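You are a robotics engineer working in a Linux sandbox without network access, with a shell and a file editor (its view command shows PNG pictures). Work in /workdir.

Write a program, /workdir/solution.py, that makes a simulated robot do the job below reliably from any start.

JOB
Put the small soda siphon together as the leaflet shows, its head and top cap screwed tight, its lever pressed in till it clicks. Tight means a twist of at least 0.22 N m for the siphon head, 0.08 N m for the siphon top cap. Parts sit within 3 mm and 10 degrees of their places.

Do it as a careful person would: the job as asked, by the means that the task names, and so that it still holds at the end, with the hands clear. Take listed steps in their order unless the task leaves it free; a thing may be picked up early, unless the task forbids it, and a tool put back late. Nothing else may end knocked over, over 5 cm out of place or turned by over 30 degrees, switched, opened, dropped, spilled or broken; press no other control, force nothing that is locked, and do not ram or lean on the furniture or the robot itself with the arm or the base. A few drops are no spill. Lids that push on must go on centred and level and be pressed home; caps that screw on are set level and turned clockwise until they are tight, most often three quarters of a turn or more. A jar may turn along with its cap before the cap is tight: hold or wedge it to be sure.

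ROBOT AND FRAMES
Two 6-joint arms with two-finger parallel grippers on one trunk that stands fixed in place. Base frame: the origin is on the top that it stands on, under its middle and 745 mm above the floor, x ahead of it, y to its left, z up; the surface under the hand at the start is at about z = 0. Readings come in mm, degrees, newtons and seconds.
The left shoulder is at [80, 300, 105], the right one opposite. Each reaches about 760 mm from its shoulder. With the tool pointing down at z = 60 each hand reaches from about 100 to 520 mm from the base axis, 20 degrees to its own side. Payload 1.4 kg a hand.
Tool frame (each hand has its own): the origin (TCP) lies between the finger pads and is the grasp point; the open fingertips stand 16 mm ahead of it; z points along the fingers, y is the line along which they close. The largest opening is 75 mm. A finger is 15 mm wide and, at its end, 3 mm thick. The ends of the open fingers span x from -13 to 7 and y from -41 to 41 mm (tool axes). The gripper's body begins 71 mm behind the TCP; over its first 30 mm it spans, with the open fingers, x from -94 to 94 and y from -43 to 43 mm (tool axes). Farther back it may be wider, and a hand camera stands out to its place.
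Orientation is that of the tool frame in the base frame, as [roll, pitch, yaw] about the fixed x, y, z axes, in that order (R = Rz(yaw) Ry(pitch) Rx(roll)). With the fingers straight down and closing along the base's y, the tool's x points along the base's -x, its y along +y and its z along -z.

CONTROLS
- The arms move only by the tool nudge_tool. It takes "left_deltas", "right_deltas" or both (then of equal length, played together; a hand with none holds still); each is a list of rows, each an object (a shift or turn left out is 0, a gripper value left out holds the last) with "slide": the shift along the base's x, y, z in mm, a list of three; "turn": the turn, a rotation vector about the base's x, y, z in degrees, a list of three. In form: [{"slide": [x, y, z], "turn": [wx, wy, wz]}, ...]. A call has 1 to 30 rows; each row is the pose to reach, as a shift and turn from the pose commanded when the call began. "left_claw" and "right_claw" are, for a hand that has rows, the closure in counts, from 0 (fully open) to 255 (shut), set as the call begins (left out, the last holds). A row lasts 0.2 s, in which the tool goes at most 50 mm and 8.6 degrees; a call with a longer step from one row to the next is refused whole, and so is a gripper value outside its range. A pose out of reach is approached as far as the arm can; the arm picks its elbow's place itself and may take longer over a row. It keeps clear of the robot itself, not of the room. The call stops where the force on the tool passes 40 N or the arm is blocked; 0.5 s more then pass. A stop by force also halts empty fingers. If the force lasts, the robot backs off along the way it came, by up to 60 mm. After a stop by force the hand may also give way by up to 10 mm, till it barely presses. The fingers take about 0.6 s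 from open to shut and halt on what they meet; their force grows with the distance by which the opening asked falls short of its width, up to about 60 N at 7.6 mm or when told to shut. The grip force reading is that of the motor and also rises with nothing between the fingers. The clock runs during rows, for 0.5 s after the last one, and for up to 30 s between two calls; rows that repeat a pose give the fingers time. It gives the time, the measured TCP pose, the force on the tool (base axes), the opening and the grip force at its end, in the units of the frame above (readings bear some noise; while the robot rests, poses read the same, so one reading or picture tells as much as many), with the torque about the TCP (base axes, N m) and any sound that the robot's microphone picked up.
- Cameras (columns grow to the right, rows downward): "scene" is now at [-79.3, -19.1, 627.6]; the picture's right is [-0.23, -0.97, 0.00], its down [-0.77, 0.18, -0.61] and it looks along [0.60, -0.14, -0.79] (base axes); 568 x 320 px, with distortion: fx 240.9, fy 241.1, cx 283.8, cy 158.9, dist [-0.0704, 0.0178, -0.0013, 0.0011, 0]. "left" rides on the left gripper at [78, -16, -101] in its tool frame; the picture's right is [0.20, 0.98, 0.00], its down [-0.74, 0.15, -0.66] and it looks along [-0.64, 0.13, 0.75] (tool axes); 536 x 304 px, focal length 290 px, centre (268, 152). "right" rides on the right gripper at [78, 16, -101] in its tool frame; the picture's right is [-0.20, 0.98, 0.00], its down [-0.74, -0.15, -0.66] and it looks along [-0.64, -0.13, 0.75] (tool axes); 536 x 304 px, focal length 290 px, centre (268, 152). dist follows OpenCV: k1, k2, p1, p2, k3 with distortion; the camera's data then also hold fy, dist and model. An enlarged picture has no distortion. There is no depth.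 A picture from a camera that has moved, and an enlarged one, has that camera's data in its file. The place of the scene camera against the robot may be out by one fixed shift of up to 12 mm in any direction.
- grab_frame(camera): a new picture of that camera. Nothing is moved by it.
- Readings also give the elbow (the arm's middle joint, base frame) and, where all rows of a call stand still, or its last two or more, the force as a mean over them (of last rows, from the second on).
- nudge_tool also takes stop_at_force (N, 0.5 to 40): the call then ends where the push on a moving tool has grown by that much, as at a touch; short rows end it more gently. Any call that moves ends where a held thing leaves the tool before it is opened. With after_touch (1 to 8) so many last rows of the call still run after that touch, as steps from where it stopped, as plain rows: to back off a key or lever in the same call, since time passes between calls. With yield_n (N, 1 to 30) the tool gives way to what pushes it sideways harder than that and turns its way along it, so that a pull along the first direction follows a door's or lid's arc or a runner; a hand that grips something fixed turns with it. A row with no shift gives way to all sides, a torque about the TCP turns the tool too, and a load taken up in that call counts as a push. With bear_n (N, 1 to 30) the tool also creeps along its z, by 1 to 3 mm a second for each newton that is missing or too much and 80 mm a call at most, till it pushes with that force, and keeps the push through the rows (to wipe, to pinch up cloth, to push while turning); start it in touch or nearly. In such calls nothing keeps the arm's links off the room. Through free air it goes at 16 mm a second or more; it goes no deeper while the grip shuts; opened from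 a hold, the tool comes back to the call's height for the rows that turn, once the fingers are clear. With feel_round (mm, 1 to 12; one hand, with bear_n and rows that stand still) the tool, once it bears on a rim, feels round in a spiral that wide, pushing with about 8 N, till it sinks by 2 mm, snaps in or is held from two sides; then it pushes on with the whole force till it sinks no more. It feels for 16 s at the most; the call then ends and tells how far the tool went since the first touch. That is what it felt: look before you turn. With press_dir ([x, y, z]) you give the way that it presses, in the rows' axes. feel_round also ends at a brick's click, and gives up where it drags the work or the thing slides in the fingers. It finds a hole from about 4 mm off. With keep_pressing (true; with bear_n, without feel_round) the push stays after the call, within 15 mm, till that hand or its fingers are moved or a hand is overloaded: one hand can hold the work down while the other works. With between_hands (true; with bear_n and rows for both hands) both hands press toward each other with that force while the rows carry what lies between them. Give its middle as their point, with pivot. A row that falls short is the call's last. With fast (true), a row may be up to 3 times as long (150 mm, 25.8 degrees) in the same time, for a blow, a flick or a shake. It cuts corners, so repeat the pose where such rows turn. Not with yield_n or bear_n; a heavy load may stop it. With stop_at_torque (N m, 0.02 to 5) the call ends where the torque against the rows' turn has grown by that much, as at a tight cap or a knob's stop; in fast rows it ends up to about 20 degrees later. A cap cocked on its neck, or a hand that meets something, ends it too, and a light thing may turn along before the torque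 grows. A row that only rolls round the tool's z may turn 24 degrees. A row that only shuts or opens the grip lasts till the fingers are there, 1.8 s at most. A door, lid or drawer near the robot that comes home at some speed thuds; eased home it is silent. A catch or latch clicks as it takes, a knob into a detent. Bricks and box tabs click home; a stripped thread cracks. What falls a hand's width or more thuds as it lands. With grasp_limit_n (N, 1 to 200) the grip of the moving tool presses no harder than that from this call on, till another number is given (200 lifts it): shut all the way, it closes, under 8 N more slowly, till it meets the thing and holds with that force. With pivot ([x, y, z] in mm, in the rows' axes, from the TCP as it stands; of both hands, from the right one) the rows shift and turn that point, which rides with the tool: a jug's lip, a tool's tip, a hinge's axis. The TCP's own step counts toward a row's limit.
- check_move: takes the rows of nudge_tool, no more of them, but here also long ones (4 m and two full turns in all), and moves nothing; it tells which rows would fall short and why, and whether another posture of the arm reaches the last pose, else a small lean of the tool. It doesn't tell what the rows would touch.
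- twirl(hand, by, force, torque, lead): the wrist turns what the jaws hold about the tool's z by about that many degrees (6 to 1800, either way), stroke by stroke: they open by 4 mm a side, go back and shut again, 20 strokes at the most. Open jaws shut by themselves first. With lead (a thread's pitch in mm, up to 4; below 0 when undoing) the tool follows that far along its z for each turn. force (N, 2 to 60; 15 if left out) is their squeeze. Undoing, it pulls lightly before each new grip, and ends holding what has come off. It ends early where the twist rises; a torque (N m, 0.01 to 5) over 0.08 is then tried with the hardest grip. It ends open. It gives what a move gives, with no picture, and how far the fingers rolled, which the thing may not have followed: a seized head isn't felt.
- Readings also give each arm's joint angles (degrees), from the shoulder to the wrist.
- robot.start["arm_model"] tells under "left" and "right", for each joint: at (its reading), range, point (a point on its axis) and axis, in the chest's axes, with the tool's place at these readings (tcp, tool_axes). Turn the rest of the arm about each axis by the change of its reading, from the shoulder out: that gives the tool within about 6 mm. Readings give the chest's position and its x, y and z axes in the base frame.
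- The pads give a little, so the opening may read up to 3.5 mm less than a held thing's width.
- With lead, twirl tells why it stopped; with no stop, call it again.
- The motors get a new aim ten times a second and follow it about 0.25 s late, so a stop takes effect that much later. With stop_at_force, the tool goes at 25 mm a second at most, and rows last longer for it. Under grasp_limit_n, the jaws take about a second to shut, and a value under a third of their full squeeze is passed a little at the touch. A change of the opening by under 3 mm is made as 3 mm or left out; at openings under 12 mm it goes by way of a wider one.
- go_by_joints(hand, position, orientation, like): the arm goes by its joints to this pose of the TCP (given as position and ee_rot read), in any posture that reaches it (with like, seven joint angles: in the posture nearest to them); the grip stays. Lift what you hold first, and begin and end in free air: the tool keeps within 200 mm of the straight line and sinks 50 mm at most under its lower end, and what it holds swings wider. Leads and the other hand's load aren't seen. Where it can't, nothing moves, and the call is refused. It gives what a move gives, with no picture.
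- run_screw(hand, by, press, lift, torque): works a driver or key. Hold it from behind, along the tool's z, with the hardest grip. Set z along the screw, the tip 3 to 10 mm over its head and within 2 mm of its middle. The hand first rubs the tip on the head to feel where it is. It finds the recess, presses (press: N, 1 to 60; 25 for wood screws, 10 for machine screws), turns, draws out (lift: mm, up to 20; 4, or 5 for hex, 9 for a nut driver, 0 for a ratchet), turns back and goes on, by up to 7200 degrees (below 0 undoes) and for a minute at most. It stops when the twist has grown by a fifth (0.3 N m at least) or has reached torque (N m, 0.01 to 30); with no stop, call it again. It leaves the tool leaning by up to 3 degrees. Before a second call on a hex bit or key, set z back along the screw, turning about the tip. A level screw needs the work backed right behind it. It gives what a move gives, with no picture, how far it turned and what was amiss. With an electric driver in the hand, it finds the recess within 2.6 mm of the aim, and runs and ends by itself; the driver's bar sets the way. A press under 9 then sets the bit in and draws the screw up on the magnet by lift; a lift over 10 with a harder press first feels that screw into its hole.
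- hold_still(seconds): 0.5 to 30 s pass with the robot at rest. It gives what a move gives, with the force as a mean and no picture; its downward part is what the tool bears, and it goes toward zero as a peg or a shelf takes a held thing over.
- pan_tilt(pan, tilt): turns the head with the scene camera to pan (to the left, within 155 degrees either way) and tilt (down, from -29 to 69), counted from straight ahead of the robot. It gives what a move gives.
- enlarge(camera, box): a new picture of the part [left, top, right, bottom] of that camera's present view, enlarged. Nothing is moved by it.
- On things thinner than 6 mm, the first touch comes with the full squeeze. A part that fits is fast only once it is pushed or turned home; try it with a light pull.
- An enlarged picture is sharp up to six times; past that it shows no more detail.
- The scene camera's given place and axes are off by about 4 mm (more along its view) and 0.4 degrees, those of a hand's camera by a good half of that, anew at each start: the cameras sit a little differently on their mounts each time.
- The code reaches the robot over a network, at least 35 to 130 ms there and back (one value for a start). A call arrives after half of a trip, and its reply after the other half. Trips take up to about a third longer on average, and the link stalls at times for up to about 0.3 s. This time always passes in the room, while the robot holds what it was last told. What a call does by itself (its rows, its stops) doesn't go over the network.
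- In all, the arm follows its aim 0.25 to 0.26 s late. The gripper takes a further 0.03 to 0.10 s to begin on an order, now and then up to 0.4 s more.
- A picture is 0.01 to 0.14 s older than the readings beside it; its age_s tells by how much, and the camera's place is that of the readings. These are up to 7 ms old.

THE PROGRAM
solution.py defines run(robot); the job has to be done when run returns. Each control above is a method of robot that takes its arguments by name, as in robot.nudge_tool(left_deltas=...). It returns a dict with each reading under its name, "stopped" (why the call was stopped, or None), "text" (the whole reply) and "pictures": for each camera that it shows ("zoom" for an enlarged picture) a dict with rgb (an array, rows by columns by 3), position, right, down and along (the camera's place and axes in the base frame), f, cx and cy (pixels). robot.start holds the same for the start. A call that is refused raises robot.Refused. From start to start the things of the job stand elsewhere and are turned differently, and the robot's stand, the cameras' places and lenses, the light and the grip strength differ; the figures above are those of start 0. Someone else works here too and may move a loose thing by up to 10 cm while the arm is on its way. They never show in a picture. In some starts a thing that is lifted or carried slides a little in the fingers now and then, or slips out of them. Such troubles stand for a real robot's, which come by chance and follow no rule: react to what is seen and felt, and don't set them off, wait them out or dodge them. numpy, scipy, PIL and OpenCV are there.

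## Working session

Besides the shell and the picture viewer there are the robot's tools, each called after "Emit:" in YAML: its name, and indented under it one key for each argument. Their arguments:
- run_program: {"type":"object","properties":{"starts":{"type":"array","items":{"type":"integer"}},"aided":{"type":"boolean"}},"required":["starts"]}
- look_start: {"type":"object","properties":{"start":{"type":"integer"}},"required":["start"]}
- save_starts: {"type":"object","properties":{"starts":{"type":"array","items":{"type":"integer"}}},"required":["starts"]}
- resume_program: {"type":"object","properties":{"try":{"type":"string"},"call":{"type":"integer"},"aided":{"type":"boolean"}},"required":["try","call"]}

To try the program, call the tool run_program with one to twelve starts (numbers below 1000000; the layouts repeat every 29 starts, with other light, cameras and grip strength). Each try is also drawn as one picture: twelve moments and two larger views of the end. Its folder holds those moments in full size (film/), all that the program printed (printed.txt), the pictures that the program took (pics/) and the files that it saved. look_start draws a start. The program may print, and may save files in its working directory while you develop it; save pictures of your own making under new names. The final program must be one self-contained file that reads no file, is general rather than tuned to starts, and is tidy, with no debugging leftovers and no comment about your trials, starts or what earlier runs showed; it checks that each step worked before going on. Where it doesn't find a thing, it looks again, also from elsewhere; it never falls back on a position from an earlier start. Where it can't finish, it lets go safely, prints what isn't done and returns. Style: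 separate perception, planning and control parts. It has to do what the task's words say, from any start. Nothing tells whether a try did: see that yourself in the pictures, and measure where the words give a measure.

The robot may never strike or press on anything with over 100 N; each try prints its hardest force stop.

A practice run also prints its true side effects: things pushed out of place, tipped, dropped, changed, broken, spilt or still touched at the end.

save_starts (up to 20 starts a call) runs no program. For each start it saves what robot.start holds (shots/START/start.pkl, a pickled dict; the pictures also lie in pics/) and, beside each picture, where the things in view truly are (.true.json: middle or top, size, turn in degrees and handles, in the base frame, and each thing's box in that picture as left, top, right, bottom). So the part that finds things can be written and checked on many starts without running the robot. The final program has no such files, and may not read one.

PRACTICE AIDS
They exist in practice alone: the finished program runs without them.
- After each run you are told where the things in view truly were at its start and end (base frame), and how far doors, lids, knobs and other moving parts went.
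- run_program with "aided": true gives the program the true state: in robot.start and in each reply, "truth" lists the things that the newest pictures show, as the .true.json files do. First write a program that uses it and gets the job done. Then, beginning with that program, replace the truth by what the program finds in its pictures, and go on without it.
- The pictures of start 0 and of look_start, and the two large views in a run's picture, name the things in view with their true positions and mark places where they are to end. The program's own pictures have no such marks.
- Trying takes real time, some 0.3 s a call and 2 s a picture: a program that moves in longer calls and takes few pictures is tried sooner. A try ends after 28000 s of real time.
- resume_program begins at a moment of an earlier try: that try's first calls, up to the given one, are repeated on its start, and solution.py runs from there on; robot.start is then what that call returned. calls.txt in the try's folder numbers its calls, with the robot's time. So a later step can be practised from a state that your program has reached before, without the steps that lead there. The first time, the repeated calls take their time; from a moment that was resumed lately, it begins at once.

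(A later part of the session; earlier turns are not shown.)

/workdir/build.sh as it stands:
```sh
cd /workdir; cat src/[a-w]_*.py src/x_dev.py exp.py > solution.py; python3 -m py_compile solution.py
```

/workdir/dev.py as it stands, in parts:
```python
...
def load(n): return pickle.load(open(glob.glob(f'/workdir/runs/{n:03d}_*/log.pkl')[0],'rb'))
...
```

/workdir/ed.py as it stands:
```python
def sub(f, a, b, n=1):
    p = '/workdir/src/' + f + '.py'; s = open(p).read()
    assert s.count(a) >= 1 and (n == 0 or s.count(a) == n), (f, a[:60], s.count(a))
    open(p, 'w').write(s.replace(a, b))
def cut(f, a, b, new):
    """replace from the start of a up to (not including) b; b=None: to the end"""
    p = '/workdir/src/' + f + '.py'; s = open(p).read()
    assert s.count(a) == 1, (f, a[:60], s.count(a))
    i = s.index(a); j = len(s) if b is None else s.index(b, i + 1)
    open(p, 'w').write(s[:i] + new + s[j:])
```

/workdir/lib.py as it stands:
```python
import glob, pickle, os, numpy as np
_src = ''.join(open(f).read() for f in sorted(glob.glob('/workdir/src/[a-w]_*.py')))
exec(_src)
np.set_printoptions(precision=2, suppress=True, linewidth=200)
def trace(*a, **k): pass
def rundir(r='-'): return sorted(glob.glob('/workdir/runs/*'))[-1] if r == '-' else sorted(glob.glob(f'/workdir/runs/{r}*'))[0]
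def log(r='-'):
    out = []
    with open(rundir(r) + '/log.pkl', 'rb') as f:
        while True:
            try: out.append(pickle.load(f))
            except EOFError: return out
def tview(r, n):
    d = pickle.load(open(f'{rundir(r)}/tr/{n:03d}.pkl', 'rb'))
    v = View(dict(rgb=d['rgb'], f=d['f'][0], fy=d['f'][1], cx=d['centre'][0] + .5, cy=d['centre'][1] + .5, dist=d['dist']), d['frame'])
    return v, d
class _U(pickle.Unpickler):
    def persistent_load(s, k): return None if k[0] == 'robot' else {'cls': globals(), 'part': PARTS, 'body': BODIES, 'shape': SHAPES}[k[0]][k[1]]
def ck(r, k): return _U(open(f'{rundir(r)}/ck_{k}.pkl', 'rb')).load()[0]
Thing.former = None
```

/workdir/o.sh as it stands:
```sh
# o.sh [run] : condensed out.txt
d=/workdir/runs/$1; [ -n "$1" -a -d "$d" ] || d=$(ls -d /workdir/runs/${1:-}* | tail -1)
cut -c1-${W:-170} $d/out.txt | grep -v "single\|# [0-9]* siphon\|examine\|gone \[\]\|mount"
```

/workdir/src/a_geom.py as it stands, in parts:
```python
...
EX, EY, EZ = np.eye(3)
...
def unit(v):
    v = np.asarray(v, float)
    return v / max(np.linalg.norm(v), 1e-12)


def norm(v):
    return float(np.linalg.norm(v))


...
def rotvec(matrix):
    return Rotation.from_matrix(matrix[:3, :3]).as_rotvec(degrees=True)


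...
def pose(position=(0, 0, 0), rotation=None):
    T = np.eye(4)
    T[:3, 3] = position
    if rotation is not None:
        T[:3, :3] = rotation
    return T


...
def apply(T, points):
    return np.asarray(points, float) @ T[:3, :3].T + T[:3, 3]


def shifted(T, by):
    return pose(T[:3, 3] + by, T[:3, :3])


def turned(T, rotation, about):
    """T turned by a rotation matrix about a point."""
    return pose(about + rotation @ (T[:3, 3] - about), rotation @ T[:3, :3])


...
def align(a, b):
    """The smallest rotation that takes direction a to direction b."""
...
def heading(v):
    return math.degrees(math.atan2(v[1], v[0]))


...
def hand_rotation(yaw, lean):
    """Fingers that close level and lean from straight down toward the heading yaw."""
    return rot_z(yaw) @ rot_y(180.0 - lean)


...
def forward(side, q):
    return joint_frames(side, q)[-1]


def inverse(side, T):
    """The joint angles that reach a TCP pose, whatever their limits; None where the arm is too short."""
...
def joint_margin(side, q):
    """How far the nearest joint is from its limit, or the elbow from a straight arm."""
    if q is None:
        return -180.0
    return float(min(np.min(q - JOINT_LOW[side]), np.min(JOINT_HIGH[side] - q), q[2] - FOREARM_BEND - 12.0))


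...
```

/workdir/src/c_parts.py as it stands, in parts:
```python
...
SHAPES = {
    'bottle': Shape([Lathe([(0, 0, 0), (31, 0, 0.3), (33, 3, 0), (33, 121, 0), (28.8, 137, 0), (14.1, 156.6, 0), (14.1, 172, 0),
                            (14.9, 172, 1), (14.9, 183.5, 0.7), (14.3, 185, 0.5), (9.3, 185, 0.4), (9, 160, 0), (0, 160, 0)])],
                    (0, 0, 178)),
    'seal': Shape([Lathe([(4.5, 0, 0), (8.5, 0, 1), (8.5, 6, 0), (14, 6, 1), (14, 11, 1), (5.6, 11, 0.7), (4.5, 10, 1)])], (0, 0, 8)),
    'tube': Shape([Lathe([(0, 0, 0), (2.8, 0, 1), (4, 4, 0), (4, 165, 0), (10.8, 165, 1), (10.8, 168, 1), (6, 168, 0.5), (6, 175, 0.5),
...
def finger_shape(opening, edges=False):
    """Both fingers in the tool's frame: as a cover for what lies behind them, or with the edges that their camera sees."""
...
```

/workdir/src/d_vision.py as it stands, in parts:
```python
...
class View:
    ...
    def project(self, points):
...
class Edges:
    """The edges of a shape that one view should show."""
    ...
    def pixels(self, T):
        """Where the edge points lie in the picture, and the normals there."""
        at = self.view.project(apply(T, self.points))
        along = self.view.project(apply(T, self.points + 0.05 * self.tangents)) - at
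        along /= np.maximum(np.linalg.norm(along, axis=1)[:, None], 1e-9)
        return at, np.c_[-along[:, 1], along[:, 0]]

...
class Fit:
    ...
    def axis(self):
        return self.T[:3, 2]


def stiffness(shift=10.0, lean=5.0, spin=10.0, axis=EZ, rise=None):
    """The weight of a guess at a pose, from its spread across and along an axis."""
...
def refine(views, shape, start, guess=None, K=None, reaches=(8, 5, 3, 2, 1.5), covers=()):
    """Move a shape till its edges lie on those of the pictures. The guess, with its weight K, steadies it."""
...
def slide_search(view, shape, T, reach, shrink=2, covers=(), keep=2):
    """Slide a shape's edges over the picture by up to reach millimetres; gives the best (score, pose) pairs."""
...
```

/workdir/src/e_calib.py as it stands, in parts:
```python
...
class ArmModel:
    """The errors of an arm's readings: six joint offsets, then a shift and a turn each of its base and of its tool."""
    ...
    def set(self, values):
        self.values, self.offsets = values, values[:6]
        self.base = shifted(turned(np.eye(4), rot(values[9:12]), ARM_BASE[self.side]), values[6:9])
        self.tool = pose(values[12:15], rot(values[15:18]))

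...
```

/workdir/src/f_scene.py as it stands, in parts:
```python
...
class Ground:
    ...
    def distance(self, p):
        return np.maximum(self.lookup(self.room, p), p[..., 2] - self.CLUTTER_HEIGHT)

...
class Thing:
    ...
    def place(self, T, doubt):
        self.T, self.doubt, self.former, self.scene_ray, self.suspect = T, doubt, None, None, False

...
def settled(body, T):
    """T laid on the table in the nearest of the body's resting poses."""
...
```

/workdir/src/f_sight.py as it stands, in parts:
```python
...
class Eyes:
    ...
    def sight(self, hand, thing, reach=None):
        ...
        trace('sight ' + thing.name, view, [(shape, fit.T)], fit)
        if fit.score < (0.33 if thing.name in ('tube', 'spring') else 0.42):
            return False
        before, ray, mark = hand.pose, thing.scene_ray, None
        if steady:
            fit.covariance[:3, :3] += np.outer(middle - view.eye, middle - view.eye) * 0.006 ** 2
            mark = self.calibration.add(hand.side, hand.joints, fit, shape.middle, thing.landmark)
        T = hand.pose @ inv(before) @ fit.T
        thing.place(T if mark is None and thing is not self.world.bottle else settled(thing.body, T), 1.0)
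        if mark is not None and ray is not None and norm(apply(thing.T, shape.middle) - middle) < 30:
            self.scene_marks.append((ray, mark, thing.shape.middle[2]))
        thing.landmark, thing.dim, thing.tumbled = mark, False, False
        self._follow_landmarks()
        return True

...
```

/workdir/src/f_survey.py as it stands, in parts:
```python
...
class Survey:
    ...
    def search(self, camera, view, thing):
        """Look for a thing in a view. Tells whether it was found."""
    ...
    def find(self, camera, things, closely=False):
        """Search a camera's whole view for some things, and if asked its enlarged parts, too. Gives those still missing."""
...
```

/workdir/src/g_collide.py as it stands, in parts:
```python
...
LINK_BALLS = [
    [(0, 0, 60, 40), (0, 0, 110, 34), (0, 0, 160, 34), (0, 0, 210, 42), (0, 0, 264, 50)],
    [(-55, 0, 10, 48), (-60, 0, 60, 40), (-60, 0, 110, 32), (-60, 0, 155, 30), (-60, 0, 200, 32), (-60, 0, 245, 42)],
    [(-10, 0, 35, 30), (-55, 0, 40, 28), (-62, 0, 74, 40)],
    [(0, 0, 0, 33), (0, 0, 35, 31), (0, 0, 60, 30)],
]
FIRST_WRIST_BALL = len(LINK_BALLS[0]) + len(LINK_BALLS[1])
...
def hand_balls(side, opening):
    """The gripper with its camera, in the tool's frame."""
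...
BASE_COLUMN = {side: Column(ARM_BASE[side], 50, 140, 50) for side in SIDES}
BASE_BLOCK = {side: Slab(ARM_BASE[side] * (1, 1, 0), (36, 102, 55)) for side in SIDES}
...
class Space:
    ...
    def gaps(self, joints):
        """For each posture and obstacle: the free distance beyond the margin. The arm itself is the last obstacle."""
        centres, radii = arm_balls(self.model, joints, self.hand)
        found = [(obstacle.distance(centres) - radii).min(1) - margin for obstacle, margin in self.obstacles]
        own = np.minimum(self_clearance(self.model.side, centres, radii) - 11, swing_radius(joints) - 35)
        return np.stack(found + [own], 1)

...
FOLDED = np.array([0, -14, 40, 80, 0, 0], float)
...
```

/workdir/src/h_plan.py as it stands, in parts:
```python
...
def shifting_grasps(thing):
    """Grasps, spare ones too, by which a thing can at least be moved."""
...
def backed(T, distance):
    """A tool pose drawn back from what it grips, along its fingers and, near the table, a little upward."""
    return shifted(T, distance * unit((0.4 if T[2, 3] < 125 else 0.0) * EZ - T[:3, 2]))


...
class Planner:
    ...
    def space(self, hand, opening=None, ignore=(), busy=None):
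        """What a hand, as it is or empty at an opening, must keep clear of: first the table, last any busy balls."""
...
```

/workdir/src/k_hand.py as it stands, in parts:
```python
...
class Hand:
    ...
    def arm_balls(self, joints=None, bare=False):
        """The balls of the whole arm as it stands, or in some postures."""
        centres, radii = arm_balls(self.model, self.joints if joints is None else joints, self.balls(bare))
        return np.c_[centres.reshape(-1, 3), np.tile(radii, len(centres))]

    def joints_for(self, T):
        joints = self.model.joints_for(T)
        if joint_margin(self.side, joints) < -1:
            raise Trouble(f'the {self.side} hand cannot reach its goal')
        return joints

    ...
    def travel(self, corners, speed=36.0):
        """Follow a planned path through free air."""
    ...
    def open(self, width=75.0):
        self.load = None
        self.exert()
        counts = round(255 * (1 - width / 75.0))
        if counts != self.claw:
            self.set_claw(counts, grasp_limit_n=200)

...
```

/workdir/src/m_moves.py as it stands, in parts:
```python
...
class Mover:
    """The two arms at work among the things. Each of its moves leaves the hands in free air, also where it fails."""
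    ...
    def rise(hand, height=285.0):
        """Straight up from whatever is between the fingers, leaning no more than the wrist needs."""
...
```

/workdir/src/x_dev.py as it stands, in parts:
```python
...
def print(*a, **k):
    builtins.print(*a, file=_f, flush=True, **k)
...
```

View /workdir/tmp/a.jpg

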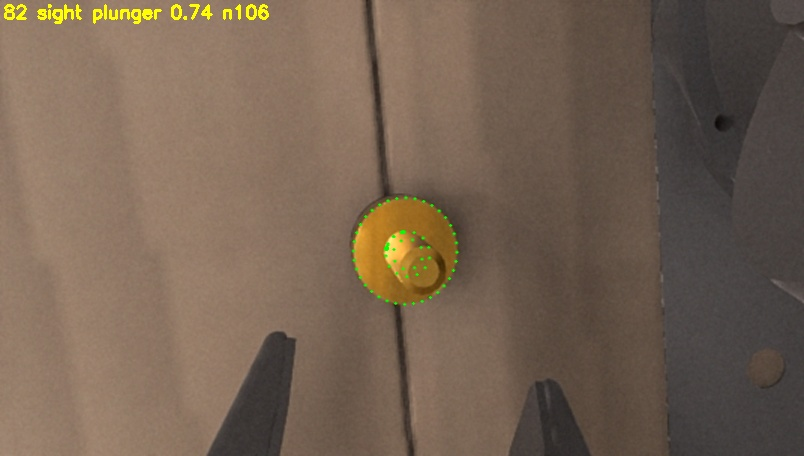

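```bash
cd /workdir && sed -n 110,276p src/d_vision.py
```

```text
        return len(self.points)

    def pixels(self, T):
        """Where the edge points lie in the picture, and the normals there."""
        at = self.view.project(apply(T, self.points))
        along = self.view.project(apply(T, self.points + 0.05 * self.tangents)) - at
        along /= np.maximum(np.linalg.norm(along, axis=1)[:, None], 1e-9)
        return at, np.c_[-along[:, 1], along[:, 0]]

    def search(self, T, reach):
        """Along each normal: the offset of the likeliest edge in the picture, and how clear that edge is."""
        at, normals = self.pixels(T)
        steps = np.arange(-math.ceil(reach) - 1.0, math.ceil(reach) + 1.01, 0.5)
        picture = self.view.smooth(0.8 if reach < 5 else 1.2)
        profile = 0
        for slide in (-2.0, 0.0, 2.0):
            grid = (at + slide * np.c_[normals[:, 1], -normals[:, 0]])[:, None] + steps[None, :, None] * normals[:, None]
            profile = profile + cv2.remap(picture, grid.astype(np.float32), None, cv2.INTER_LINEAR, borderMode=cv2.BORDER_REPLICATE) / 3
        slope = np.linalg.norm(((profile[:, 2:] - profile[:, :-2]) / profile.mean(1, keepdims=True)) @ TONES, axis=2)
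        peak = (slope[:, 1:-1] >= slope[:, :-2]) & (slope[:, 1:-1] > slope[:, 2:])
        clear = slope[:, 1:-1] ** 2 / (slope[:, 1:-1] ** 2 + 0.035 ** 2)
        best = np.argmax(peak * np.sqrt(slope[:, 1:-1]) * clear * np.exp(-(steps[2:-2] / reach) ** 2), 1)
        i = np.arange(len(at))
        a, b, c = slope[i, best], slope[i, best + 1], slope[i, best + 2]
        offset = steps[2:-2][best] + 0.25 * np.clip((a - c) / np.minimum(a - 2 * b + c, -1e-9), -1, 1)
        return at + offset[:, None] * normals, normals, clear[i, best] * peak[i, best]


class Fit:
    """A fitted pose, with the share of its edges that were found and its covariance (shift, turn)."""

    def __init__(self, T, score=0.0, count=0, covariance=None):
        self.T, self.score, self.count = T, score, count
        self.covariance = np.eye(6) * 1e4 if covariance is None else covariance

    @property
    def position(self):
        return self.T[:3, 3]

    @property
    def axis(self):
        return self.T[:3, 2]


def stiffness(shift=10.0, lean=5.0, spin=10.0, axis=EZ, rise=None):
    """The weight of a guess at a pose, from its spread across and along an axis."""
    along = np.outer(axis, axis)
    across = np.eye(3) - along
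    K = np.zeros((6, 6))
    K[:3, :3] = across / shift ** 2 + along / (shift if rise is None else rise) ** 2
    K[3:, 3:] = across / lean ** 2 + along / spin ** 2
    return K


def refine(views, shape, start, guess=None, K=None, reaches=(8, 5, 3, 2, 1.5), covers=()):
    """Move a shape till its edges lie on those of the pictures. The guess, with its weight K, steadies it."""
    T = start.copy()
    guess = start if guess is None else guess
    K = stiffness() if K is None else K
    H = K
    for reach in reaches:
        edges = [e for e in (Edges(v, shape, T, covers=covers) for v in views) if len(e) > 3]
        if not edges:
            return Fit(T)
        for _ in range(2):
            marks = [e.search(T, reach) for e in edges]
            for _ in range(3):
                middle = apply(T, shape.middle)
                H = K.copy()
                g = K @ np.r_[apply(guess, shape.middle) - middle, rotvec(guess[:3, :3] @ T[:3, :3].T)]
                for e, (target, normals, clear) in zip(edges, marks):
                    world = apply(T, e.points)
                    at = e.view.project(world)
                    miss = ((target - at) * normals).sum(1)
                    push = np.stack([((e.view.project(world + 0.01 * d) - at) * normals).sum(1) * 100 for d in np.eye(3)], 1)
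                    J = np.c_[push, np.radians(np.cross(world - middle, push))]
                    spread = 0.3 * reach
                    w = e.weights * clear / (1 + (miss / spread) ** 2) ** 2 / (spread + 0.5) ** 2
                    H += (J.T * w) @ J
                    g += J.T @ (w * miss)
                step = np.linalg.solve(H, g)
                T = shifted(turned(T, rot(step[3:]), middle), step[:3])
    score, count = judge(views, shape, T, covers)
    return Fit(T, score, count, np.linalg.inv(H))


def judge(views, shape, T, covers=()):
    """The share of a shape's edges that the pictures show in their places, and the number looked for."""
    found = total = 0.0
    for e in (Edges(v, shape, T, covers=covers) for v in views):
        if len(e):
            target, normals, clear = e.search(T, 3.0)
            miss = ((target - e.pixels(T)[0]) * normals).sum(1)
            found += float((e.weights * clear * np.exp(-(miss / 1.3) ** 2)).sum())
            total += float(e.weights.sum())
    return found / max(total, 8.0), total


def direction_maps(view, shrink):
    """For eight directions: how much like an edge across that direction each pixel of the shrunk picture is."""
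    key = ('directions', shrink)
    if key not in view._tone:
        tone = cv2.resize(view.tone(0.8 if shrink < 2 else 1.2), None, fx=1 / shrink, fy=1 / shrink, interpolation=cv2.INTER_AREA)
        gx, gy = (cv2.Sobel(tone, cv2.CV_32F, *d, scale=1 / 8) for d in ((1, 0), (0, 1)))
        xx, yy, xy = (gx * gx).sum(2), (gy * gy).sum(2), (gx * gy).sum(2)
        maps = []
        for a in np.arange(8) * np.pi / 8:
            across = (xx - yy) * math.cos(2 * a) + 2 * xy * math.sin(2 * a)
            likeness = np.maximum(across / (xx + yy + 0.035 ** 2), 0) ** 1.5
            maps.append(cv2.GaussianBlur(cv2.dilate(likeness.astype(np.float32), np.ones((2, 2), np.uint8)), (0, 0), 0.8))
        view._tone[key] = maps
    return view._tone[key]


def slide_search(view, shape, T, reach, shrink=2, covers=(), keep=2):
    """Slide a shape's edges over the picture by up to reach millimetres; gives the best (score, pose) pairs."""
    edges = Edges(view, shape, T, spacing=3.0 * shrink, covers=covers)
    if len(edges) < 8:
        return []
    middle = apply(T, shape.middle)
    n = min(int(reach * view.scale(middle) / shrink) + 1, 150)
    maps = [cv2.copyMakeBorder(m, n + 1, n + 1, n + 1, n + 1, cv2.BORDER_CONSTANT, value=0.15) for m in direction_maps(view, shrink)]
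    at, normals = edges.pixels(T)
    bins = np.round(np.arctan2(normals[:, 1], normals[:, 0]) * 8 / np.pi).astype(int) % 8
    total = np.zeros((2 * n + 1, 2 * n + 1), np.float32)
    for (x, y), b, w in zip(np.round((at + 0.5) / shrink).astype(int), bins, edges.weights):
        total += np.float32(w) * maps[b][y + 1:y + 2 * n + 2, x + 1:x + 2 * n + 2]
    total /= edges.weights.sum()
    found = []
    for _ in range(keep):
        y, x = np.unravel_index(np.argmax(total), total.shape)
        ray = view.ray(view.project(middle) + shrink * np.array([x - n, y - n]))
        found.append((float(total[y, x]), shifted(T, view.eye + ray * norm(middle - view.eye) - middle)))
        total[max(y - 3, 0):y + 4, max(x - 3, 0):x + 4] = 0
    return found


def locate(views, shape, guesses, reach, K, covers=(), tries=4, shrink=2):
    """Find a shape near any of the guessed poses. The first view is searched, and all of them fit it."""
    starts = [(score, T, guess) for guess in guesses for score, T in slide_search(views[0], shape, guess, reach, shrink, covers)]
    starts.sort(key=lambda s: -s[0])
    fits = [refine(views, shape, T, guess, K, covers=covers) for _, T, guess in starts[:tries]]
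    return max(fits, key=lambda f: f.score, default=Fit(guesses[0]))


def spin_search(views, shape, T):
    """Turn a shape about its z. Gives the best fit if no other turn comes near it, or else None."""
    def glimpse(view, T):
        shrink = int(np.clip(round(0.8 * view.scale(apply(T, shape.middle))), 2, 5))
        edges = Edges(view, shape, T, spacing=2.0 * shrink)
        if not len(edges):
            return 0.0
        at, normals = edges.pixels(T)
        x, y = (at / shrink).astype(int).T
        bins = np.round(np.arctan2(normals[:, 1], normals[:, 0]) * 8 / np.pi).astype(int) % 8
        return float(edges.weights @ (np.array(direction_maps(view, shrink))[bins, y, x] - 0.25))

    def evidence(fit):
        return fit.count * (fit.score - 0.3)

    poses = [T @ pose(rotation=rot_z(turn)) for turn in range(0, 360, 2)]
    glimpses = np.array([sum(glimpse(view, T) for view in views) for T in poses])
    peaks = np.flatnonzero(glimpses == ndimage.maximum_filter1d(glimpses, 15, mode='wrap'))
    fits = [refine(views, shape, poses[k], K=stiffness(0.15, 0.3, 4)) for k in peaks[np.argsort(-glimpses[peaks])[:4]]]
    best, second = sorted(fits + [Fit(T)], key=evidence, reverse=True)[:2]
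    print('   spin', [(round(heading(f.T[:3, 0]), 1), round(evidence(f)), round(f.score, 2), round(float(f.covariance[5, 5]) ** 0.5, 2)) for f in fits])
    return best if evidence(best) > 5 + 1.5 * max(evidence(second), 0) else None
```

```bash
cd /workdir && cat > e1.py <<'E'
from ed import *
sub('d_vision', """for _, T, guess in starts[:tries]]
""", """for _, T, guess in starts[:tries]]
    fits += [refine(views, shape, T, guess, K, (3, 2, 1.5), covers) for _, T, guess in starts[:1]]
""")
sub('f_sight', """        thing.place(T if mark is None and thing is not self.world.bottle else settled(thing.body, T), 1.0)
""", """        if mark is not None or thing is self.world.bottle:
            T = settled(thing.body, T)
        elif steady:
            T = turned(T, align(T[:3, 2], EZ), apply(T, shape.middle))
        thing.place(T, 1.0)
""")
E
python3 e1.py; cat > g10.py <<'E'
from lib import *
v,d=tview('062_start52',82); v.covers=[(finger_shape(26),d['covers'][0])]
sh=SHAPES['plunger']; g=pose((-17.4,275.5,0)); K=stiffness(20,4,20,rise=20)
for s,T in slide_search(v,sh,g,20):
  for rs in ((8,5,3,2,1.5),(3,2,1.5)):
    f=refine([v],sh,T,g,K,rs); print(round(s,2),rs,round(f.score,2),f.position,np.degrees(f.axis[:2]))
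E
python3 g10.py
```

```text
0.77 (8, 5, 3, 2, 1.5) 0.73 [-17.16 272.3    0.07] [-3.71  4.61]
0.77 (3, 2, 1.5) 0.66 [-17.87 273.59   0.67] [-0.67 -1.36]
0.48 (8, 5, 3, 2, 1.5) 0.7 [-17.54 272.53  -0.19] [-1.82  3.23]
0.48 (3, 2, 1.5) 0.39 [-17.19 272.73  -0.82] [0.91 0.19]
```

```bash
cd /workdir && cat >> g10.py <<'E'
T=slide_search(v,sh,g,20)[0][1]
ims=[]
for rs in ((8,5,3,2,1.5),(3,2,1.5)):
    f=refine([v],sh,T,g,K,rs); k=5
    im=cv2.resize(v.rgb[...,::-1],None,fx=k,fy=k,interpolation=cv2.INTER_CUBIC)
    e=Edges(v,sh,f.T,spacing=3)
    for p,w in zip(e.pixels(f.T)[0],e.weights): cv2.circle(im,tuple(int(x) for x in (p+.5)*k),2,(0,255,0) if w>0.7 else (255,0,0),-1)
    c=(v.project(apply(f.T,sh.middle))*k).astype(int); ims.append(im[c[1]-220:c[1]+220,c[0]-220:c[0]+220])
print(v.eye)
cv2.imwrite('tmp/a.png',np.hstack(ims))
E
python3 g10.py | tail -1
```

```text
[-31.55 290.03 188.11]
```

View /workdir/tmp/a.png

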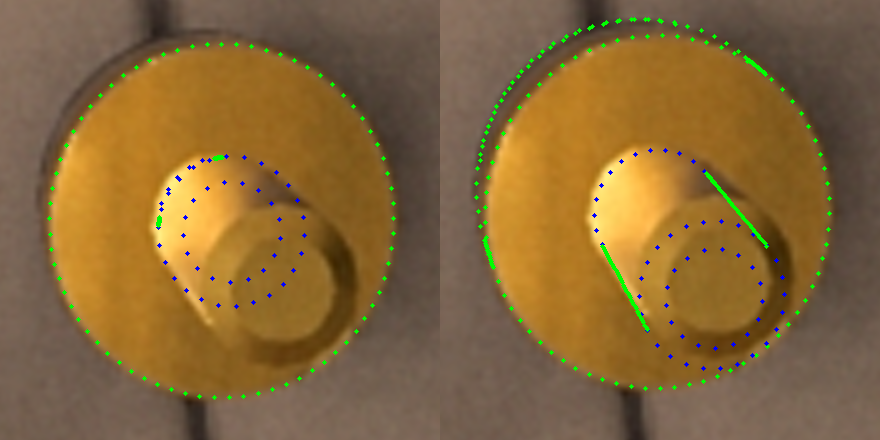

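```bash
cd /workdir && cat > e1.py <<'E'
from ed import *
sub('d_vision', """    fits += [refine(views, shape, T, guess, K, (3, 2, 1.5), covers) for _, T, guess in starts[:1]]
""", "")
E
python3 e1.py; sh build.sh
```

```text
(no output)
```

Emit:
run_program:
  starts: [52,56]

```text
start 52: the program ran to its end; ended at 1081 s after 746 calls; force stops 0; side effects: none; picture: runs/064_start52/film.png
truly, at the start (base frame, mm): small siphon bottle middle [200.0, 196.0, 93.0], turned -138.0 degrees; neck seal middle [261.0, 348.0, 6.0], turned 164.0 degrees; dip tube middle [207.0, 557.0, 100.0], turned -56.0 degrees; valve plunger middle [-14.0, 274.0, 19.0], turned 176.0 degrees; siphon head middle [-39.0, 611.0, 13.0], turned -57.0 degrees; siphon lever middle [243.0, 39.0, 7.0], turned -21.0 degrees; siphon top cap middle [365.0, 68.0, 14.0], turned -12.0 degrees; bicarbonate box middle [505.0, -220.0, 85.0], turned -100.0 degrees; siphon leaflet middle [424.0, 621.0, 133.0], turned -87.0 degrees; tube stand middle [207.0, 557.0, 25.0], turned -56.0 degrees
truly, at the end (base frame, mm): small siphon bottle middle [289.0, -43.0, 93.0], turned -175.0 degrees; siphon head middle [275.0, -56.0, 202.0], turned 45.0 degrees; siphon lever middle [308.0, -24.0, 225.0], turned 44.0 degrees; siphon top cap middle [289.0, -43.0, 238.0], turned -21.0 degrees
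The siphon is put together.

start 56: the program ran to its end; ended at 159 s after 108 calls; force stops 0; side effects: none; picture: runs/064_start56/film.png
truly, at the start (base frame, mm): small siphon bottle middle [18.0, 543.0, 93.0], turned -30.0 degrees; dip tube middle [231.0, 565.0, 100.0], turned -102.0 degrees; valve plunger middle [-12.0, 292.0, 19.0], turned 95.0 degrees; valve spring middle [228.0, 143.0, 8.0], turned -40.0 degrees; siphon head middle [198.0, 436.0, 13.0], turned 134.0 degrees; siphon lever middle [242.0, 206.0, 7.0], turned -37.0 degrees; siphon top cap middle [154.0, 218.0, 14.0], turned -70.0 degrees; bicarbonate box middle [505.0, -220.0, 85.0], turned -100.0 degrees; tube stand middle [231.0, 564.0, 25.0], turned -102.0 degrees; siphon leaflet middle [433.0, 685.0, 133.0], turned -89.0 degrees
truly, at the end (base frame, mm): small siphon bottle middle [298.0, 1.0, 93.0], turned 179.0 degrees; neck seal middle [118.0, 357.0, 6.0], turned 10.0 degrees; dip tube middle [231.0, 565.0, 100.0], turned -102.0 degrees; valve plunger middle [-12.0, 292.0, 19.0], turned 95.0 degrees; valve spring middle [228.0, 143.0, 8.0], turned -40.0 degrees; siphon head middle [198.0, 436.0, 13.0], turned 134.0 degrees; siphon lever middle [242.0, 206.0, 7.0], turned -37.0 degrees; siphon top cap middle [154.0, 218.0, 14.0], turned -70.0 degrees
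Trouble: there is no way to grip the seal
Trouble: there is no way to grip the seal
Trouble: there is no way to grip the seal
Trouble: there is no way to grip the seal
Trouble: there is no way to grip the seal
Trouble: there is no way to grip the seal
Trouble: there is no way to grip the seal
Trouble: there is no way to grip the seal
Not done: put the seal in place; put the tube in place; put the head in place; screw the head tight; put the p
```

```bash
cd /workdir && W=150 sh o.sh 064_start56 | head -40; cat > g11.py <<'E'
from lib import *
m=ck('064_start56',2); P=m.planner; w=m.world; th=w.things['seal']; h=m.hands['left']
print(th.T[:3,3],th.doubt,th.dim)
th.place(pose((118,357,0)),1)
rows=[]
for g in shifting_grasps(th):
    T=th.T@g.tool; part=g.part
    qs=[h.model.joints_for(x) for x in (T,backed(T,25),backed(T,part.standoff),shifted(T,EZ*part.lift))]
    mg=[joint_margin('left',q) for q in qs]
    if mg[0]>-3 and min(mg)>-100:
        G=P.space(h,part.opening,('seal',)).gaps(np.array(qs))
        rows.append((G[:,1:].min(),part.opening,g.lean,round(heading(T[:3,1])),np.round(mg),qs[0].round(),G[:,1:].min(1).round(),G[:,1:].argmin(1)+1,G[0,0].round(1)))
for r in sorted(rows,key=lambda r:-r[0])[:25]: print(*r[1:])
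print([type(o).__name__ for o,_ in P.space(h,40,('seal',)).obstacles])
E
python3 g11.py
```

```text
===== STEP 0 look at the table: call 0 clock 0.0 real 0 cpu 0
  # 15 sight stand 0.56 n197 [224.02 564.93  -4.  ] axis [ 2.53 -1.87]
  # 16 sight lever 0.75 n140 [215.95 218.18  -0.36] axis [-0.25  0.8 ]
  # 17 sight cap 0.79 n87 [151.41 234.77   4.85] axis [-1.1 -2.2]
  # 18 sight lever 0.60 n216 [218.74 227.07   2.43] axis [ 0.47 -0.56]
  # 19 sight plunger 0.69 n120 [-19.39 302.65  -3.02] axis [ 0.71 -0.24]
  # 20 sight lever 0.62 n201 [216.94 224.5   -0.14] axis [-1.27 -0.86]
  # 21 sight spring 0.57 n266 [223.93 143.36  -0.71] axis [-1.86  2.11]
===== STEP 1 stand the bottle between the arms: call 56 clock 60.7 real 39 cpu 9
site [300.   0.   0.] [ 11.39 507.12   0.  ]
  # 23 sight bottle 0.82 n114 [ 22.54 552.15  -3.22] axis [-1.53  1.1 ]
approach bottle left 6 merit 36 lean 60 [ 79.15 -47.3  153.34  20.7  -36.82 -21.19]
  # 24 sight bottle 0.77 n124 [ 21.2  547.44  -0.32] axis [-0.96  2.02]
  # 25 sight bottle 0.75 n161 [ 21.89 549.13  -1.02] axis [-1.04  0.66]
at grasp t94.6 left p [ 22.16 546.3  107.72] lag [-0.2  -0.38  0.02] E [-0.63  0.64 -0.62 -0.11] F [-3.4  0.5 -2. ] M [ 0.04 -0.08 -0.06] w 74.9 0.0 N
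lifted t98.9 left p [ 21.15 544.48 125.1 ] lag [-0.95 -2.06 -2.61] E [ 0.11  0.13  4.14 -0.09] F [-0.3 -1.  -6.1] M [ 0.06 -0.04 -0.02] w 63.6 50.3 No
  # 26 inspect bottle 0.74 n132 [ 17.54 546.85  16.43] axis [ 0.7  -0.12]
   in hand change [ 0.08 -0.63 -0.14] [ 1.6   0.08 -0.88]
  # 27 inspect bottle 0.64 n131 [306.16   1.22  63.88] axis [-2.61  0.86]
   in hand change [ 0.05 -3.04 -0.08] [-0.92 -0.1   1.82]
put down t116.0 left p [295.82   0.28 108.05] lag [ 0.28 -0.23  3.32] E [ 0.15 -0.11  3.15  0.12] F [-0.6 -2.2 -1.1] M [0.12 0.02 0.01] w 63.6 50.4 No
  # 28 sight bottle 0.58 n132 [306.79  -0.12   0.4 ] axis [-1.91  0.04]
===== STEP 2 put the seal in place: call 82 clock 122.1 real 88 cpu 32
approach seal left 1 merit 40 lean -16 [  2.25 -19.4  150.1   61.91 -10.53  37.77]
  # 29 sight seal 0.90 n103 [115.86 359.9    0.35] axis [-1.35  1.14]
Trouble: there is no way to grip the seal
Trouble: there is no way to grip the seal
Trouble: there is no way to grip the seal
Trouble: there is no way to grip the seal
Trouble: there is no way to grip the seal
Trouble: there is no way to grip the seal
Trouble: there is no way to grip the seal
Trouble: there is no way to grip the seal
Not done: put the seal in place; put the tube in place; put the head in place; screw the head tight; put the plunger in place; put the lever in place;
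[124.48 364.39   0.  ] 25.0 False
40 -72 75 [10.  4. -2.  5.] [  1.  47. 125.  78. -16.   7.] [ 4. 12. 13. -2.] [16 16 16 16] -80.1
50.0 -72 75 [ 9.  3. -3.  5.] [  1.  47. 125.  79. -16.   7.] [ 3. 11. 13. -2.] [16 16 16 16] -76.9
40 -64 75 [13.  7.  1.  8.] [  1.  39. 128.  75. -15.  10.] [ 1.  5. 12. -6.] [16 16 16 16] -51.4
40 -56 90 [14.  8.  2.  9.] [ 12.  32. 129.  74. -11.   9.] [-6.  0. 13. -5.] [11 11 16 16] -37.4
50.0 -64 75 [12.  6.  0.  7.] [  1.  39. 129.  76. -15.  10.] [-0.  5. 11. -6.] [16 16 16 16] -48.2
40 -72 90 [ 7.  2. -4.  3.] [ 12.  49. 122.  81. -12.   6.] [ 1. -7.  5. -5.] [11 11 11 11] -80.2
40 -64 90 [11.  5. -1.  6.] [ 12.  41. 125.  77. -12.   8.] [-1. -3.  9. -7.] [11 11 11 11] -51.7
40 -72 60 [13.  7.  1.  8.] [-11.  46. 129.  75. -19.   9.] [-0.  4. 10. -9.] [16 16 16 16] -80.0
40 -56 75 [16. 10.  4. 10.] [  1.  31. 132.  72. -15.  12.] [-7.  0.  9. -9.] [16 16 16 16] -37.4
50.0 -56 75 [15.  9.  3. 10.] [  1.  30. 132.  73. -15.  12.] [-7. -0.  9. -9.] [16 16 16 16] -34.2
50.0 -72 60 [12.  6.  0.  7.] [-11.  45. 129.  76. -19.   9.] [-2.  3.  9. -9.] [16 16 16 16] -76.8
50.0 -64 90 [10.  4. -2.  5.] [ 12.  40. 126.  78. -12.   8.] [-3. -6.  8. -9.] [11 11 11 11] -48.5
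50.0 -72 90 [ 7.  1. -5.  3.] [ 12.  48. 122.  81. -12.   6.] [-3. -8.  2. -9.] [11 11 11 11] -77.0
40 -64 60 [16.  9.  3. 10.] [-10.  38. 132.  72. -19.  11.] [ -7.  -1.   7. -11.] [16 16 16 16] -51.2
50.0 -48 90 [16. 10.  4. 10.] [ 13.  23. 132.  72. -11.  11.] [-11.  -1.   7.  -9.] [16 16 16 16] -19.8
40 -48 90 [17. 11.  5. 11.] [ 13.  24. 132.  71. -11.  11.] [-11.  -1.   7.  -9.] [16 16 16 16] -23.0
50.0 -64 60 [15.  9.  3. 10.] [-10.  37. 132.  73. -19.  11.] [ -7.  -2.   8. -11.] [16 16 16 16] -48.0
50.0 -56 90 [13.  7.  1.  8.] [ 12.  32. 129.  75. -11.   9.] [-12.  -0.  13.  -8.] [11 11 16 11] -34.2
50.0 -32 150 [21. 14.  8. 14.] [ 52.   7. 137.  67.   3.  -5.] [-13.  -5. -13. -10.] [11  3 10  3] 3.1
40 -16 60 [25. 18. 12. 18.] [  2. -20. 150.  63.  -9.  33.] [-14. -11.  -3. -10.] [16 16 16 16] 1.4
50.0 -16 60 [24. 17. 11. 17.] [  2. -20. 150.  64.  -9.  33.] [-14. -10.  -6. -14.] [16 16 16 16] 4.6
50.0 -56 60 [18. 11.  5. 12.] [-10.  28. 136.  70. -18.  14.] [-14.  -5.   2. -12.] [16 16 16 16] -34.2
40 -56 60 [18. 12.  6. 12.] [-10.  29. 136.  70. -18.  14.] [-14.  -4.   2. -11.] [16 16 16 16] -37.4
40 -64 180 [12.  6.  1.  8.] [ 75.  39. 128.  76.  12.  -5.] [-15. -13.  -9. -15.] [ 3 11  3  3] -51.5
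40 -72 180 [ 9.  3. -3.  5.] [ 75.  48. 124.  79.  13.  -3.] [-15. -14.  -7. -15.] [ 3 11  3  3] -80.1
['Planes', 'Ground', 'Column', 'Slab', 'Slab', 'Column', 'Balls', 'Planes', 'Balls', 'Balls', 'Balls', 'Balls', 'Balls', 'Balls', 'Balls', 'Balls']
```

```bash
cd /workdir && cat > exp.py <<'E'
import re
def run(robot):
    m = Mover(robot); h = m.hands['left']
    m.rise(h); h.travel([h.joints, FOLDED])
    start = forward('left', h.aim); out = []
    for yaw in (-30, -15, 0, 15, 30, 45, 60, 75, 90, 105):
      for lean in (-8, -16, -24, -32, -40):
        R = hand_rotation(yaw, lean)
        def at(r):
            return pose(np.array([60, 300, 0]) + r * unit((58, 57, 0)) + 6 * EZ - R @ (2, 0, 12.5), R)
        rs = np.arange(150, 60, -4.0)
        qs = [inverse('left', at(r)) for r in rs]
        ok = [k for k, q in enumerate(qs) if joint_margin('left', q) > 1]
        if len(ok) < 8: continue
        rs = rs[ok]; qs = [qs[k] for k in ok]
        pre = [h.aim + (qs[0] - h.aim) * t for t in (0.25, 0.5, 0.75)]
        rows = [{'slide': (T[:3, 3] - start[:3, 3]).tolist(), 'turn': rotvec(T[:3, :3] @ start[:3, :3].T).tolist()} for T in (forward('left', q) for q in pre + qs)]
        try: t = robot.check_move(left_deltas=rows)['text']
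        except robot.Refused as e: t = 'REF ' + str(e)
        out.append((yaw, lean, rs, np.array(qs), t))
    pickle.dump(out, open('cm.pkl', 'wb'))
    builtins.print(out[len(out) // 2][-1][:600])
E
sh build.sh; cat >> g11.py <<'E'
h=m.hands['right']; rows=[]
for g in shifting_grasps(th):
    T=th.T@g.tool; part=g.part
    qs=[h.model.joints_for(x) for x in (T,backed(T,25),backed(T,part.standoff),shifted(T,EZ*part.lift))]
    mg=[joint_margin('right',q) for q in qs]
    if mg[0]>-8 and min(mg)>-100:
        G=P.space(h,part.opening,('seal',)).gaps(np.array(qs))
        rows.append((G[:,1:].min(),part.opening,g.lean,round(heading(T[:3,1])),np.round(mg),qs[0].round(),G[:,1:].min(1).round(),G[:,1:].argmin(1)+1,G[0,0].round(1)))
print('right')
for r in sorted(rows,key=lambda r:-r[0])[:8]: print(*r[1:])
E
python3 g11.py | sed -n '/right/,$p'
```

```text
right
40 72 -135 [22. 26. 29. 19.] [ 74.  68.  47.   5. -56. -28.] [-15.  -4. -15. -15.] [ 4 13 13  4] -53.5
50.0 72 -135 [21. 26. 29. 19.] [ 74.  68.  47.   5. -56. -28.] [-19.  -5. -18. -19.] [ 4 13 13  4] -50.3
40 72 -150 [44. 46. 44. 43.] [ 76.  58.  70. -17. -41. -16.] [-21. -11.   2. -21.] [2 2 4 2] -53.5
40 64 -150 [34. 39. 44. 32.] [ 77.  59.  60.   1. -37. -21.] [-25. -20.  -9. -25.] [2 2 2 2] -33.1
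40 56 -150 [18. 23. 28. 13.] [ 78.  64.  43.  21. -33. -26.] [-25. -25. -12. -25.] [2 2 2 2] -12.4
50.0 72 -150 [44. 46. 44. 43.] [ 76.  57.  70. -17. -41. -16.] [-26. -14.  -3. -26.] [2 2 4 2] -50.3
50.0 64 -150 [34. 39. 43. 31.] [ 77.  59.  59.   2. -37. -21.] [-30. -24. -10. -27.] [2 2 2 2] -29.9
50.0 56 -150 [17. 23. 27. 12.] [ 78.  64.  43.  22. -33. -26.] [-30. -26. -16. -30.] [2 2 2 2] -9.2
```

Emit:
run_program:
  starts: [27]
  aided: true

```text
start 27: the program ran to its end; ended at 7 s after 52 calls; force stops 0; side effects: none; picture: runs/065_start27/film.png
truly, at the start (base frame, mm): small siphon bottle middle [18.0, 543.0, 93.0], turned -30.0 degrees; dip tube middle [231.0, 565.0, 100.0], turned -102.0 degrees; valve plunger middle [-12.0, 292.0, 19.0], turned 95.0 degrees; valve spring middle [228.0, 143.0, 8.0], turned -40.0 degrees; siphon head middle [198.0, 436.0, 13.0], turned 134.0 degrees; siphon lever middle [242.0, 206.0, 7.0], turned -37.0 degrees; siphon top cap middle [154.0, 218.0, 14.0], turned -70.0 degrees; bicarbonate box middle [505.0, -220.0, 85.0], turned -100.0 degrees; tube stand middle [231.0, 564.0, 25.0], turned -102.0 degrees; siphon leaflet middle [433.0, 685.0, 133.0], turned -89.0 degrees
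truly, at the end (base frame, mm): small siphon bottle middle [18.0, 543.0, 93.0], turned -30.0 degrees; dip tube middle [231.0, 565.0, 100.0], turned -102.0 degrees; valve plunger middle [-12.0, 292.0, 19.0], turned 95.0 degrees; valve spring middle [228.0, 143.0, 8.0], turned -40.0 degrees; siphon head middle [198.0, 436.0, 13.0], turned 134.0 degrees; siphon lever middle [242.0, 206.0, 7.0], turned -37.0 degrees; siphon top cap middle [154.0, 218.0, 14.0], turned -70.0 degrees; bicarbonate box middle [505.0, -220.0, 85.0], turned -100.0 degrees
left hand would fall short: row 7, 8, 9, 10, 11, 12, 13, 14, 15, 16, 17, 18, 19, 20, 21, 22, 23, 24, 25, 26 (row 7: the arm would meet the robot's body; short by 4.0 mm and 0.0 degrees; no clear posture reaches the last pose from here)
```

```bash
cd /workdir && cat > g12.py <<'E'
from lib import *
import re
M=ArmModel('left'); M.set(np.zeros(18))
for yaw,lean,rs,qs,t in pickle.load(open('runs/065_start27/cm.pkl','rb')):
    k=re.search(r'fall short: row (\d+)',t)
    k=int(k.group(1))-4 if k else len(rs)
    if k<=0: print(yaw,lean,'first',t[:30], t[t.find('('):][:80]); continue
    q=qs[k-1]; c,r=arm_balls(M,q,hand_balls('left',75))
    ends,sizes=c[0,FIRST_WRIST_BALL+1:],r[FIRST_WRIST_BALL+1:]; up=len(LINK_BALLS[0])
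    a=np.linalg.norm(ends[:,None]-c[0,None,:up],axis=2)-r[:up]-sizes[:,None]; b=BASE_COLUMN['left'].distance(ends)-sizes; s=BASE_BLOCK['left'].distance(ends)-sizes
    print(yaw,lean,'r',rs[k-1],q.round(),'upper',a.min().round(),np.unravel_index(a.argmin(),a.shape),'col',b.min().round(),b.argmin(),'block',s.min().round(),t[t.find('('):][7:45])
E
python3 g12.py | sed 's/np.int64//g'
```

```text
-30 -8 r 118.0 [ 18. -20. 148.  58.  -6.  48.] upper 44.0 ((17), (0)) col 14.0 21 block 24.0 : the arm would meet the robot's body;
-30 -16 r 110.0 [ 11. -13. 147.  59. -10.  40.] upper 29.0 ((17), (0)) col 13.0 21 block 18.0 : the arm would meet the robot's body;
-30 -24 r 98.0 [  4.  -6. 146.  61. -13.  31.] upper 11.0 ((17), (0)) col 10.0 24 block 10.0 : the arm would meet the robot's body;
-30 -32 r 94.0 [ -0.   3. 144.  62. -15.  26.] upper 3.0 ((17), (0)) col 11.0 17 block 7.0 : the arm would meet the robot's body;
-30 -40 r 98.0 [ -2.  13. 140.  64. -18.  22.] upper 4.0 ((17), (0)) col 20.0 24 block 10.0 : the arm would meet the robot's body;
-15 -8 r 102.0 [ 21. -20. 148.  59.  -5.  35.] upper 15.0 ((17), (0)) col 2.0 17 block 22.0 : the arm would meet the robot's body;
-15 -16 r 102.0 [ 16. -11. 145.  60.  -8.  30.] upper 8.0 ((17), (0)) col 3.0 17 block 22.0 : the arm would meet the robot's body;
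-15 -24 r 106.0 [ 13.  -1. 141.  61. -11.  26.] upper 8.0 ((17), (0)) col 13.0 17 block 25.0 : the arm would meet the robot's body;
-15 -32 r 102.0 [ 10.   8. 138.  64. -13.  22.] upper 4.0 ((17), (0)) col 19.0 17 block 22.0 : the arm would meet the robot's body;
-15 -40 r 94.0 [  7.  15. 136.  66. -14.  17.] upper 0.0 ((17), (0)) col 23.0 17 block 16.0 : the arm would meet the robot's body;
0 -8 r 126.0 [ 29. -12. 142.  57.  -4.  29.] upper 14.0 ((17), (0)) col 6.0 17 block 49.0 : the arm would meet the robot's body;
0 -16 r 122.0 [ 25.  -4. 139.  59.  -7.  24.] upper 10.0 ((17), (0)) col 12.0 17 block 46.0 : the arm would meet the robot's body;
0 -24 r 114.0 [ 22.   4. 136.  62.  -9.  20.] upper 5.0 ((17), (0)) col 17.0 17 block 40.0 : the arm would meet the robot's body;
0 -32 r 102.0 [ 19.  10. 135.  65. -10.  16.] upper 0.0 ((17), (0)) col 21.0 17 block 32.0 : the arm would meet the robot's body;
0 -40 r 90.0 [ 16.  17. 134.  68. -10.  13.] upper -2.0 ((17), (0)) col 26.0 17 block 23.0 : the arm would meet the robot's body;
15 -8 r 142.0 [ 35.  -6. 137.  56.  -3.  20.] upper 11.0 ((17), (0)) col 10.0 17 block 61.0  the arm would meet the robot's body; 
15 -16 r 130.0 [ 32.   0. 135.  60.  -5.  17.] upper 6.0 ((17), (0)) col 14.0 17 block 49.0 : the arm would meet the robot's body;
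15 -24 r 114.0 [ 30.   6. 134.  63.  -6.  13.] upper 0.0 ((17), (0)) col 17.0 17 block 34.0 : the arm would meet the robot's body;
15 -32 r 98.0 [ 27.  12. 133.  66.  -7.  11.] upper -4.0 ((17), (0)) col 20.0 17 block 19.0 : the arm would meet the robot's body;
15 -40 r 82.0 [ 25.  18. 133.  68.  -7.   8.] upper -6.0 ((17), (0)) col 24.0 17 block 8.0 : the arm would meet the robot's body;
30 -8 r 146.0 [ 40.  -4. 136.  56.  -1.  10.] upper 8.0 ((17), (0)) col 10.0 17 block 54.0  the arm would meet the robot's body; 
30 -16 r 130.0 [ 38.   2. 134.  60.  -2.   8.] upper 3.0 ((17), (0)) col 14.0 17 block 39.0 : the arm would meet the robot's body;
30 -24 r 114.0 [ 37.   7. 133.  64.  -3.   7.] upper 0.0 ((17), (0)) col 19.0 17 block 23.0 : the arm would meet the robot's body;
30 -32 r 98.0 [ 36.  13. 132.  67.  -3.   5.] upper -1.0 ((17), (0)) col 24.0 17 block 10.0 : the arm would meet the robot's body;
30 -40 r 82.0 [ 35.  19. 132.  69.  -3.   4.] upper -2.0 ((17), (0)) col 29.0 17 block -1.0 : the arm would meet the robot's body;
45 -8 r 142.0 [ 45.  -4. 136.  56.   0.  -0.] upper 10.0 ((17), (0)) col 10.0 17 block 40.0  the arm would meet the robot's body; 
45 -16 r 126.0 [ 45.   1. 134.  61.   0.  -0.] upper 5.0 ((17), (0)) col 14.0 17 block 25.0 : the arm would meet the robot's body;
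45 -24 r 106.0 [ 45.   6. 134.  64.   0.  -0.] upper -1.0 ((17), (0)) col 16.0 17 block 8.0 : the arm would meet the robot's body;
45 -32 r 90.0 [ 45.  12. 133.  67.   0.  -0.] upper -2.0 ((17), (0)) col 21.0 17 block -4.0 : the arm would meet the robot's body;
45 -40 r 74.0 [ 45.  18. 133.  69.   0.  -0.] upper -4.0 ((17), (0)) col 25.0 17 block -15.0 : the arm would meet the robot's body;
60 -8 r 118.0 [ 50. -10. 141.  57.   1. -10.] upper 6.0 ((17), (0)) col -0.0 17 block 9.0 : the arm would meet the robot's body;
60 -16 r 102.0 [ 52.  -5. 140.  61.   2.  -8.] upper -0.0 ((17), (0)) col 1.0 17 block -2.0 : the arm would meet the robot's body;
60 -24 r 94.0 [ 53.   3. 137.  64.   3.  -6.] upper -0.0 ((17), (0)) col 11.0 17 block -6.0 : the arm would meet the robot's body;
60 -32 r 90.0 [ 54.  11. 134.  66.   3.  -5.] upper 4.0 ((17), (0)) col 25.0 17 block -9.0 : the arm would meet the robot's body;
60 -40 r 86.0 [ 54.  20. 131.  69.   4.  -4.] upper 11.0 ((17), (0)) col 39.0 17 block -12.0 : the arm would meet the robot's body;
75 -8 r 114.0 [ 56. -13. 143.  57.   3. -19.] upper 21.0 ((17), (0)) col 12.0 17 block -6.0 : the arm would meet the robot's body;
75 -16 r 110.0 [ 58.  -4. 139.  60.   4. -16.] upper 19.0 ((17), (0)) col 19.0 17 block -5.0 : the arm would meet the robot's body;
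75 -24 r 106.0 [ 60.   4. 136.  63.   6. -13.] upper 19.0 ((17), (0)) col 29.0 17 block -5.0 : the arm would meet the robot's body;
75 -32 r 102.0 [ 62.  12. 133.  66.   7. -11.] upper 21.0 ((17), (0)) col 41.0 17 block -6.0 : the arm would meet the robot's body;
75 -40 r 98.0 [ 63.  20. 130.  69.   8.  -9.] upper 25.0 ((17), (0)) col 50.0 49 block -8.0 : the arm would meet the robot's body;
90 -8 r 126.0 [ 60. -12. 142.  57.   4. -29.] upper 47.0 ((17), (0)) col 40.0 17 block -3.0 : the arm would meet the robot's body;
90 -16 r 122.0 [ 64.  -4. 139.  59.   7. -25.] upper 42.0 ((17), (0)) col 42.0 17 block -5.0 : the arm would meet the robot's body;
90 -24 r 118.0 [ 67.   4. 136.  62.   9. -21.] upper 39.0 ((17), (0)) col 48.0 17 block -5.0 : the arm would meet the robot's body;
90 -32 r 114.0 [ 69.  12. 133.  65.  11. -18.] upper 38.0 ((17), (0)) col 51.0 47 block -4.0 : the arm would meet the robot's body;
90 -40 r 114.0 [ 71.  21. 129.  69.  12. -15.] upper 43.0 ((17), (0)) col 54.0 47 block -4.0 : the arm would meet the robot's body;
105 -8 r 134.0 [ 64. -13. 143.  56.   5. -40.] upper 71.0 ((17), (0)) col 41.0 38 block 2.0  the arm would meet the robot's body; 
105 -16 r 134.0 [ 69.  -5. 140.  58.   9. -35.] upper 66.0 ((17), (0)) col 48.0 38 block -0.0  the arm would meet the robot's body; 
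105 -24 r 130.0 [ 73.   3. 137.  61.  13. -30.] upper 60.0 ((17), (0)) col 51.0 41 block -4.0 : the arm would meet the robot's body;
105 -32 r 126.0 [ 76.  11. 134.  64.  15. -25.] upper 56.0 ((17), (0)) col 51.0 44 block -7.0 : the arm would meet the robot's body;
105 -40 r 126.0 [ 78.  19. 130.  67.  17. -22.] upper 57.0 ((17), (0)) col 54.0 47 block -2.0 : the arm would meet the robot's body;
```

```bash
cd /workdir && sed -i 's/for yaw in (-30, -15, 0, 15, 30, 45, 60, 75, 90, 105)/for yaw in (-90, -75, -60, -45, -30, -15, 0, 15)/' exp.py && sh build.sh
```

```text
(no output)
```

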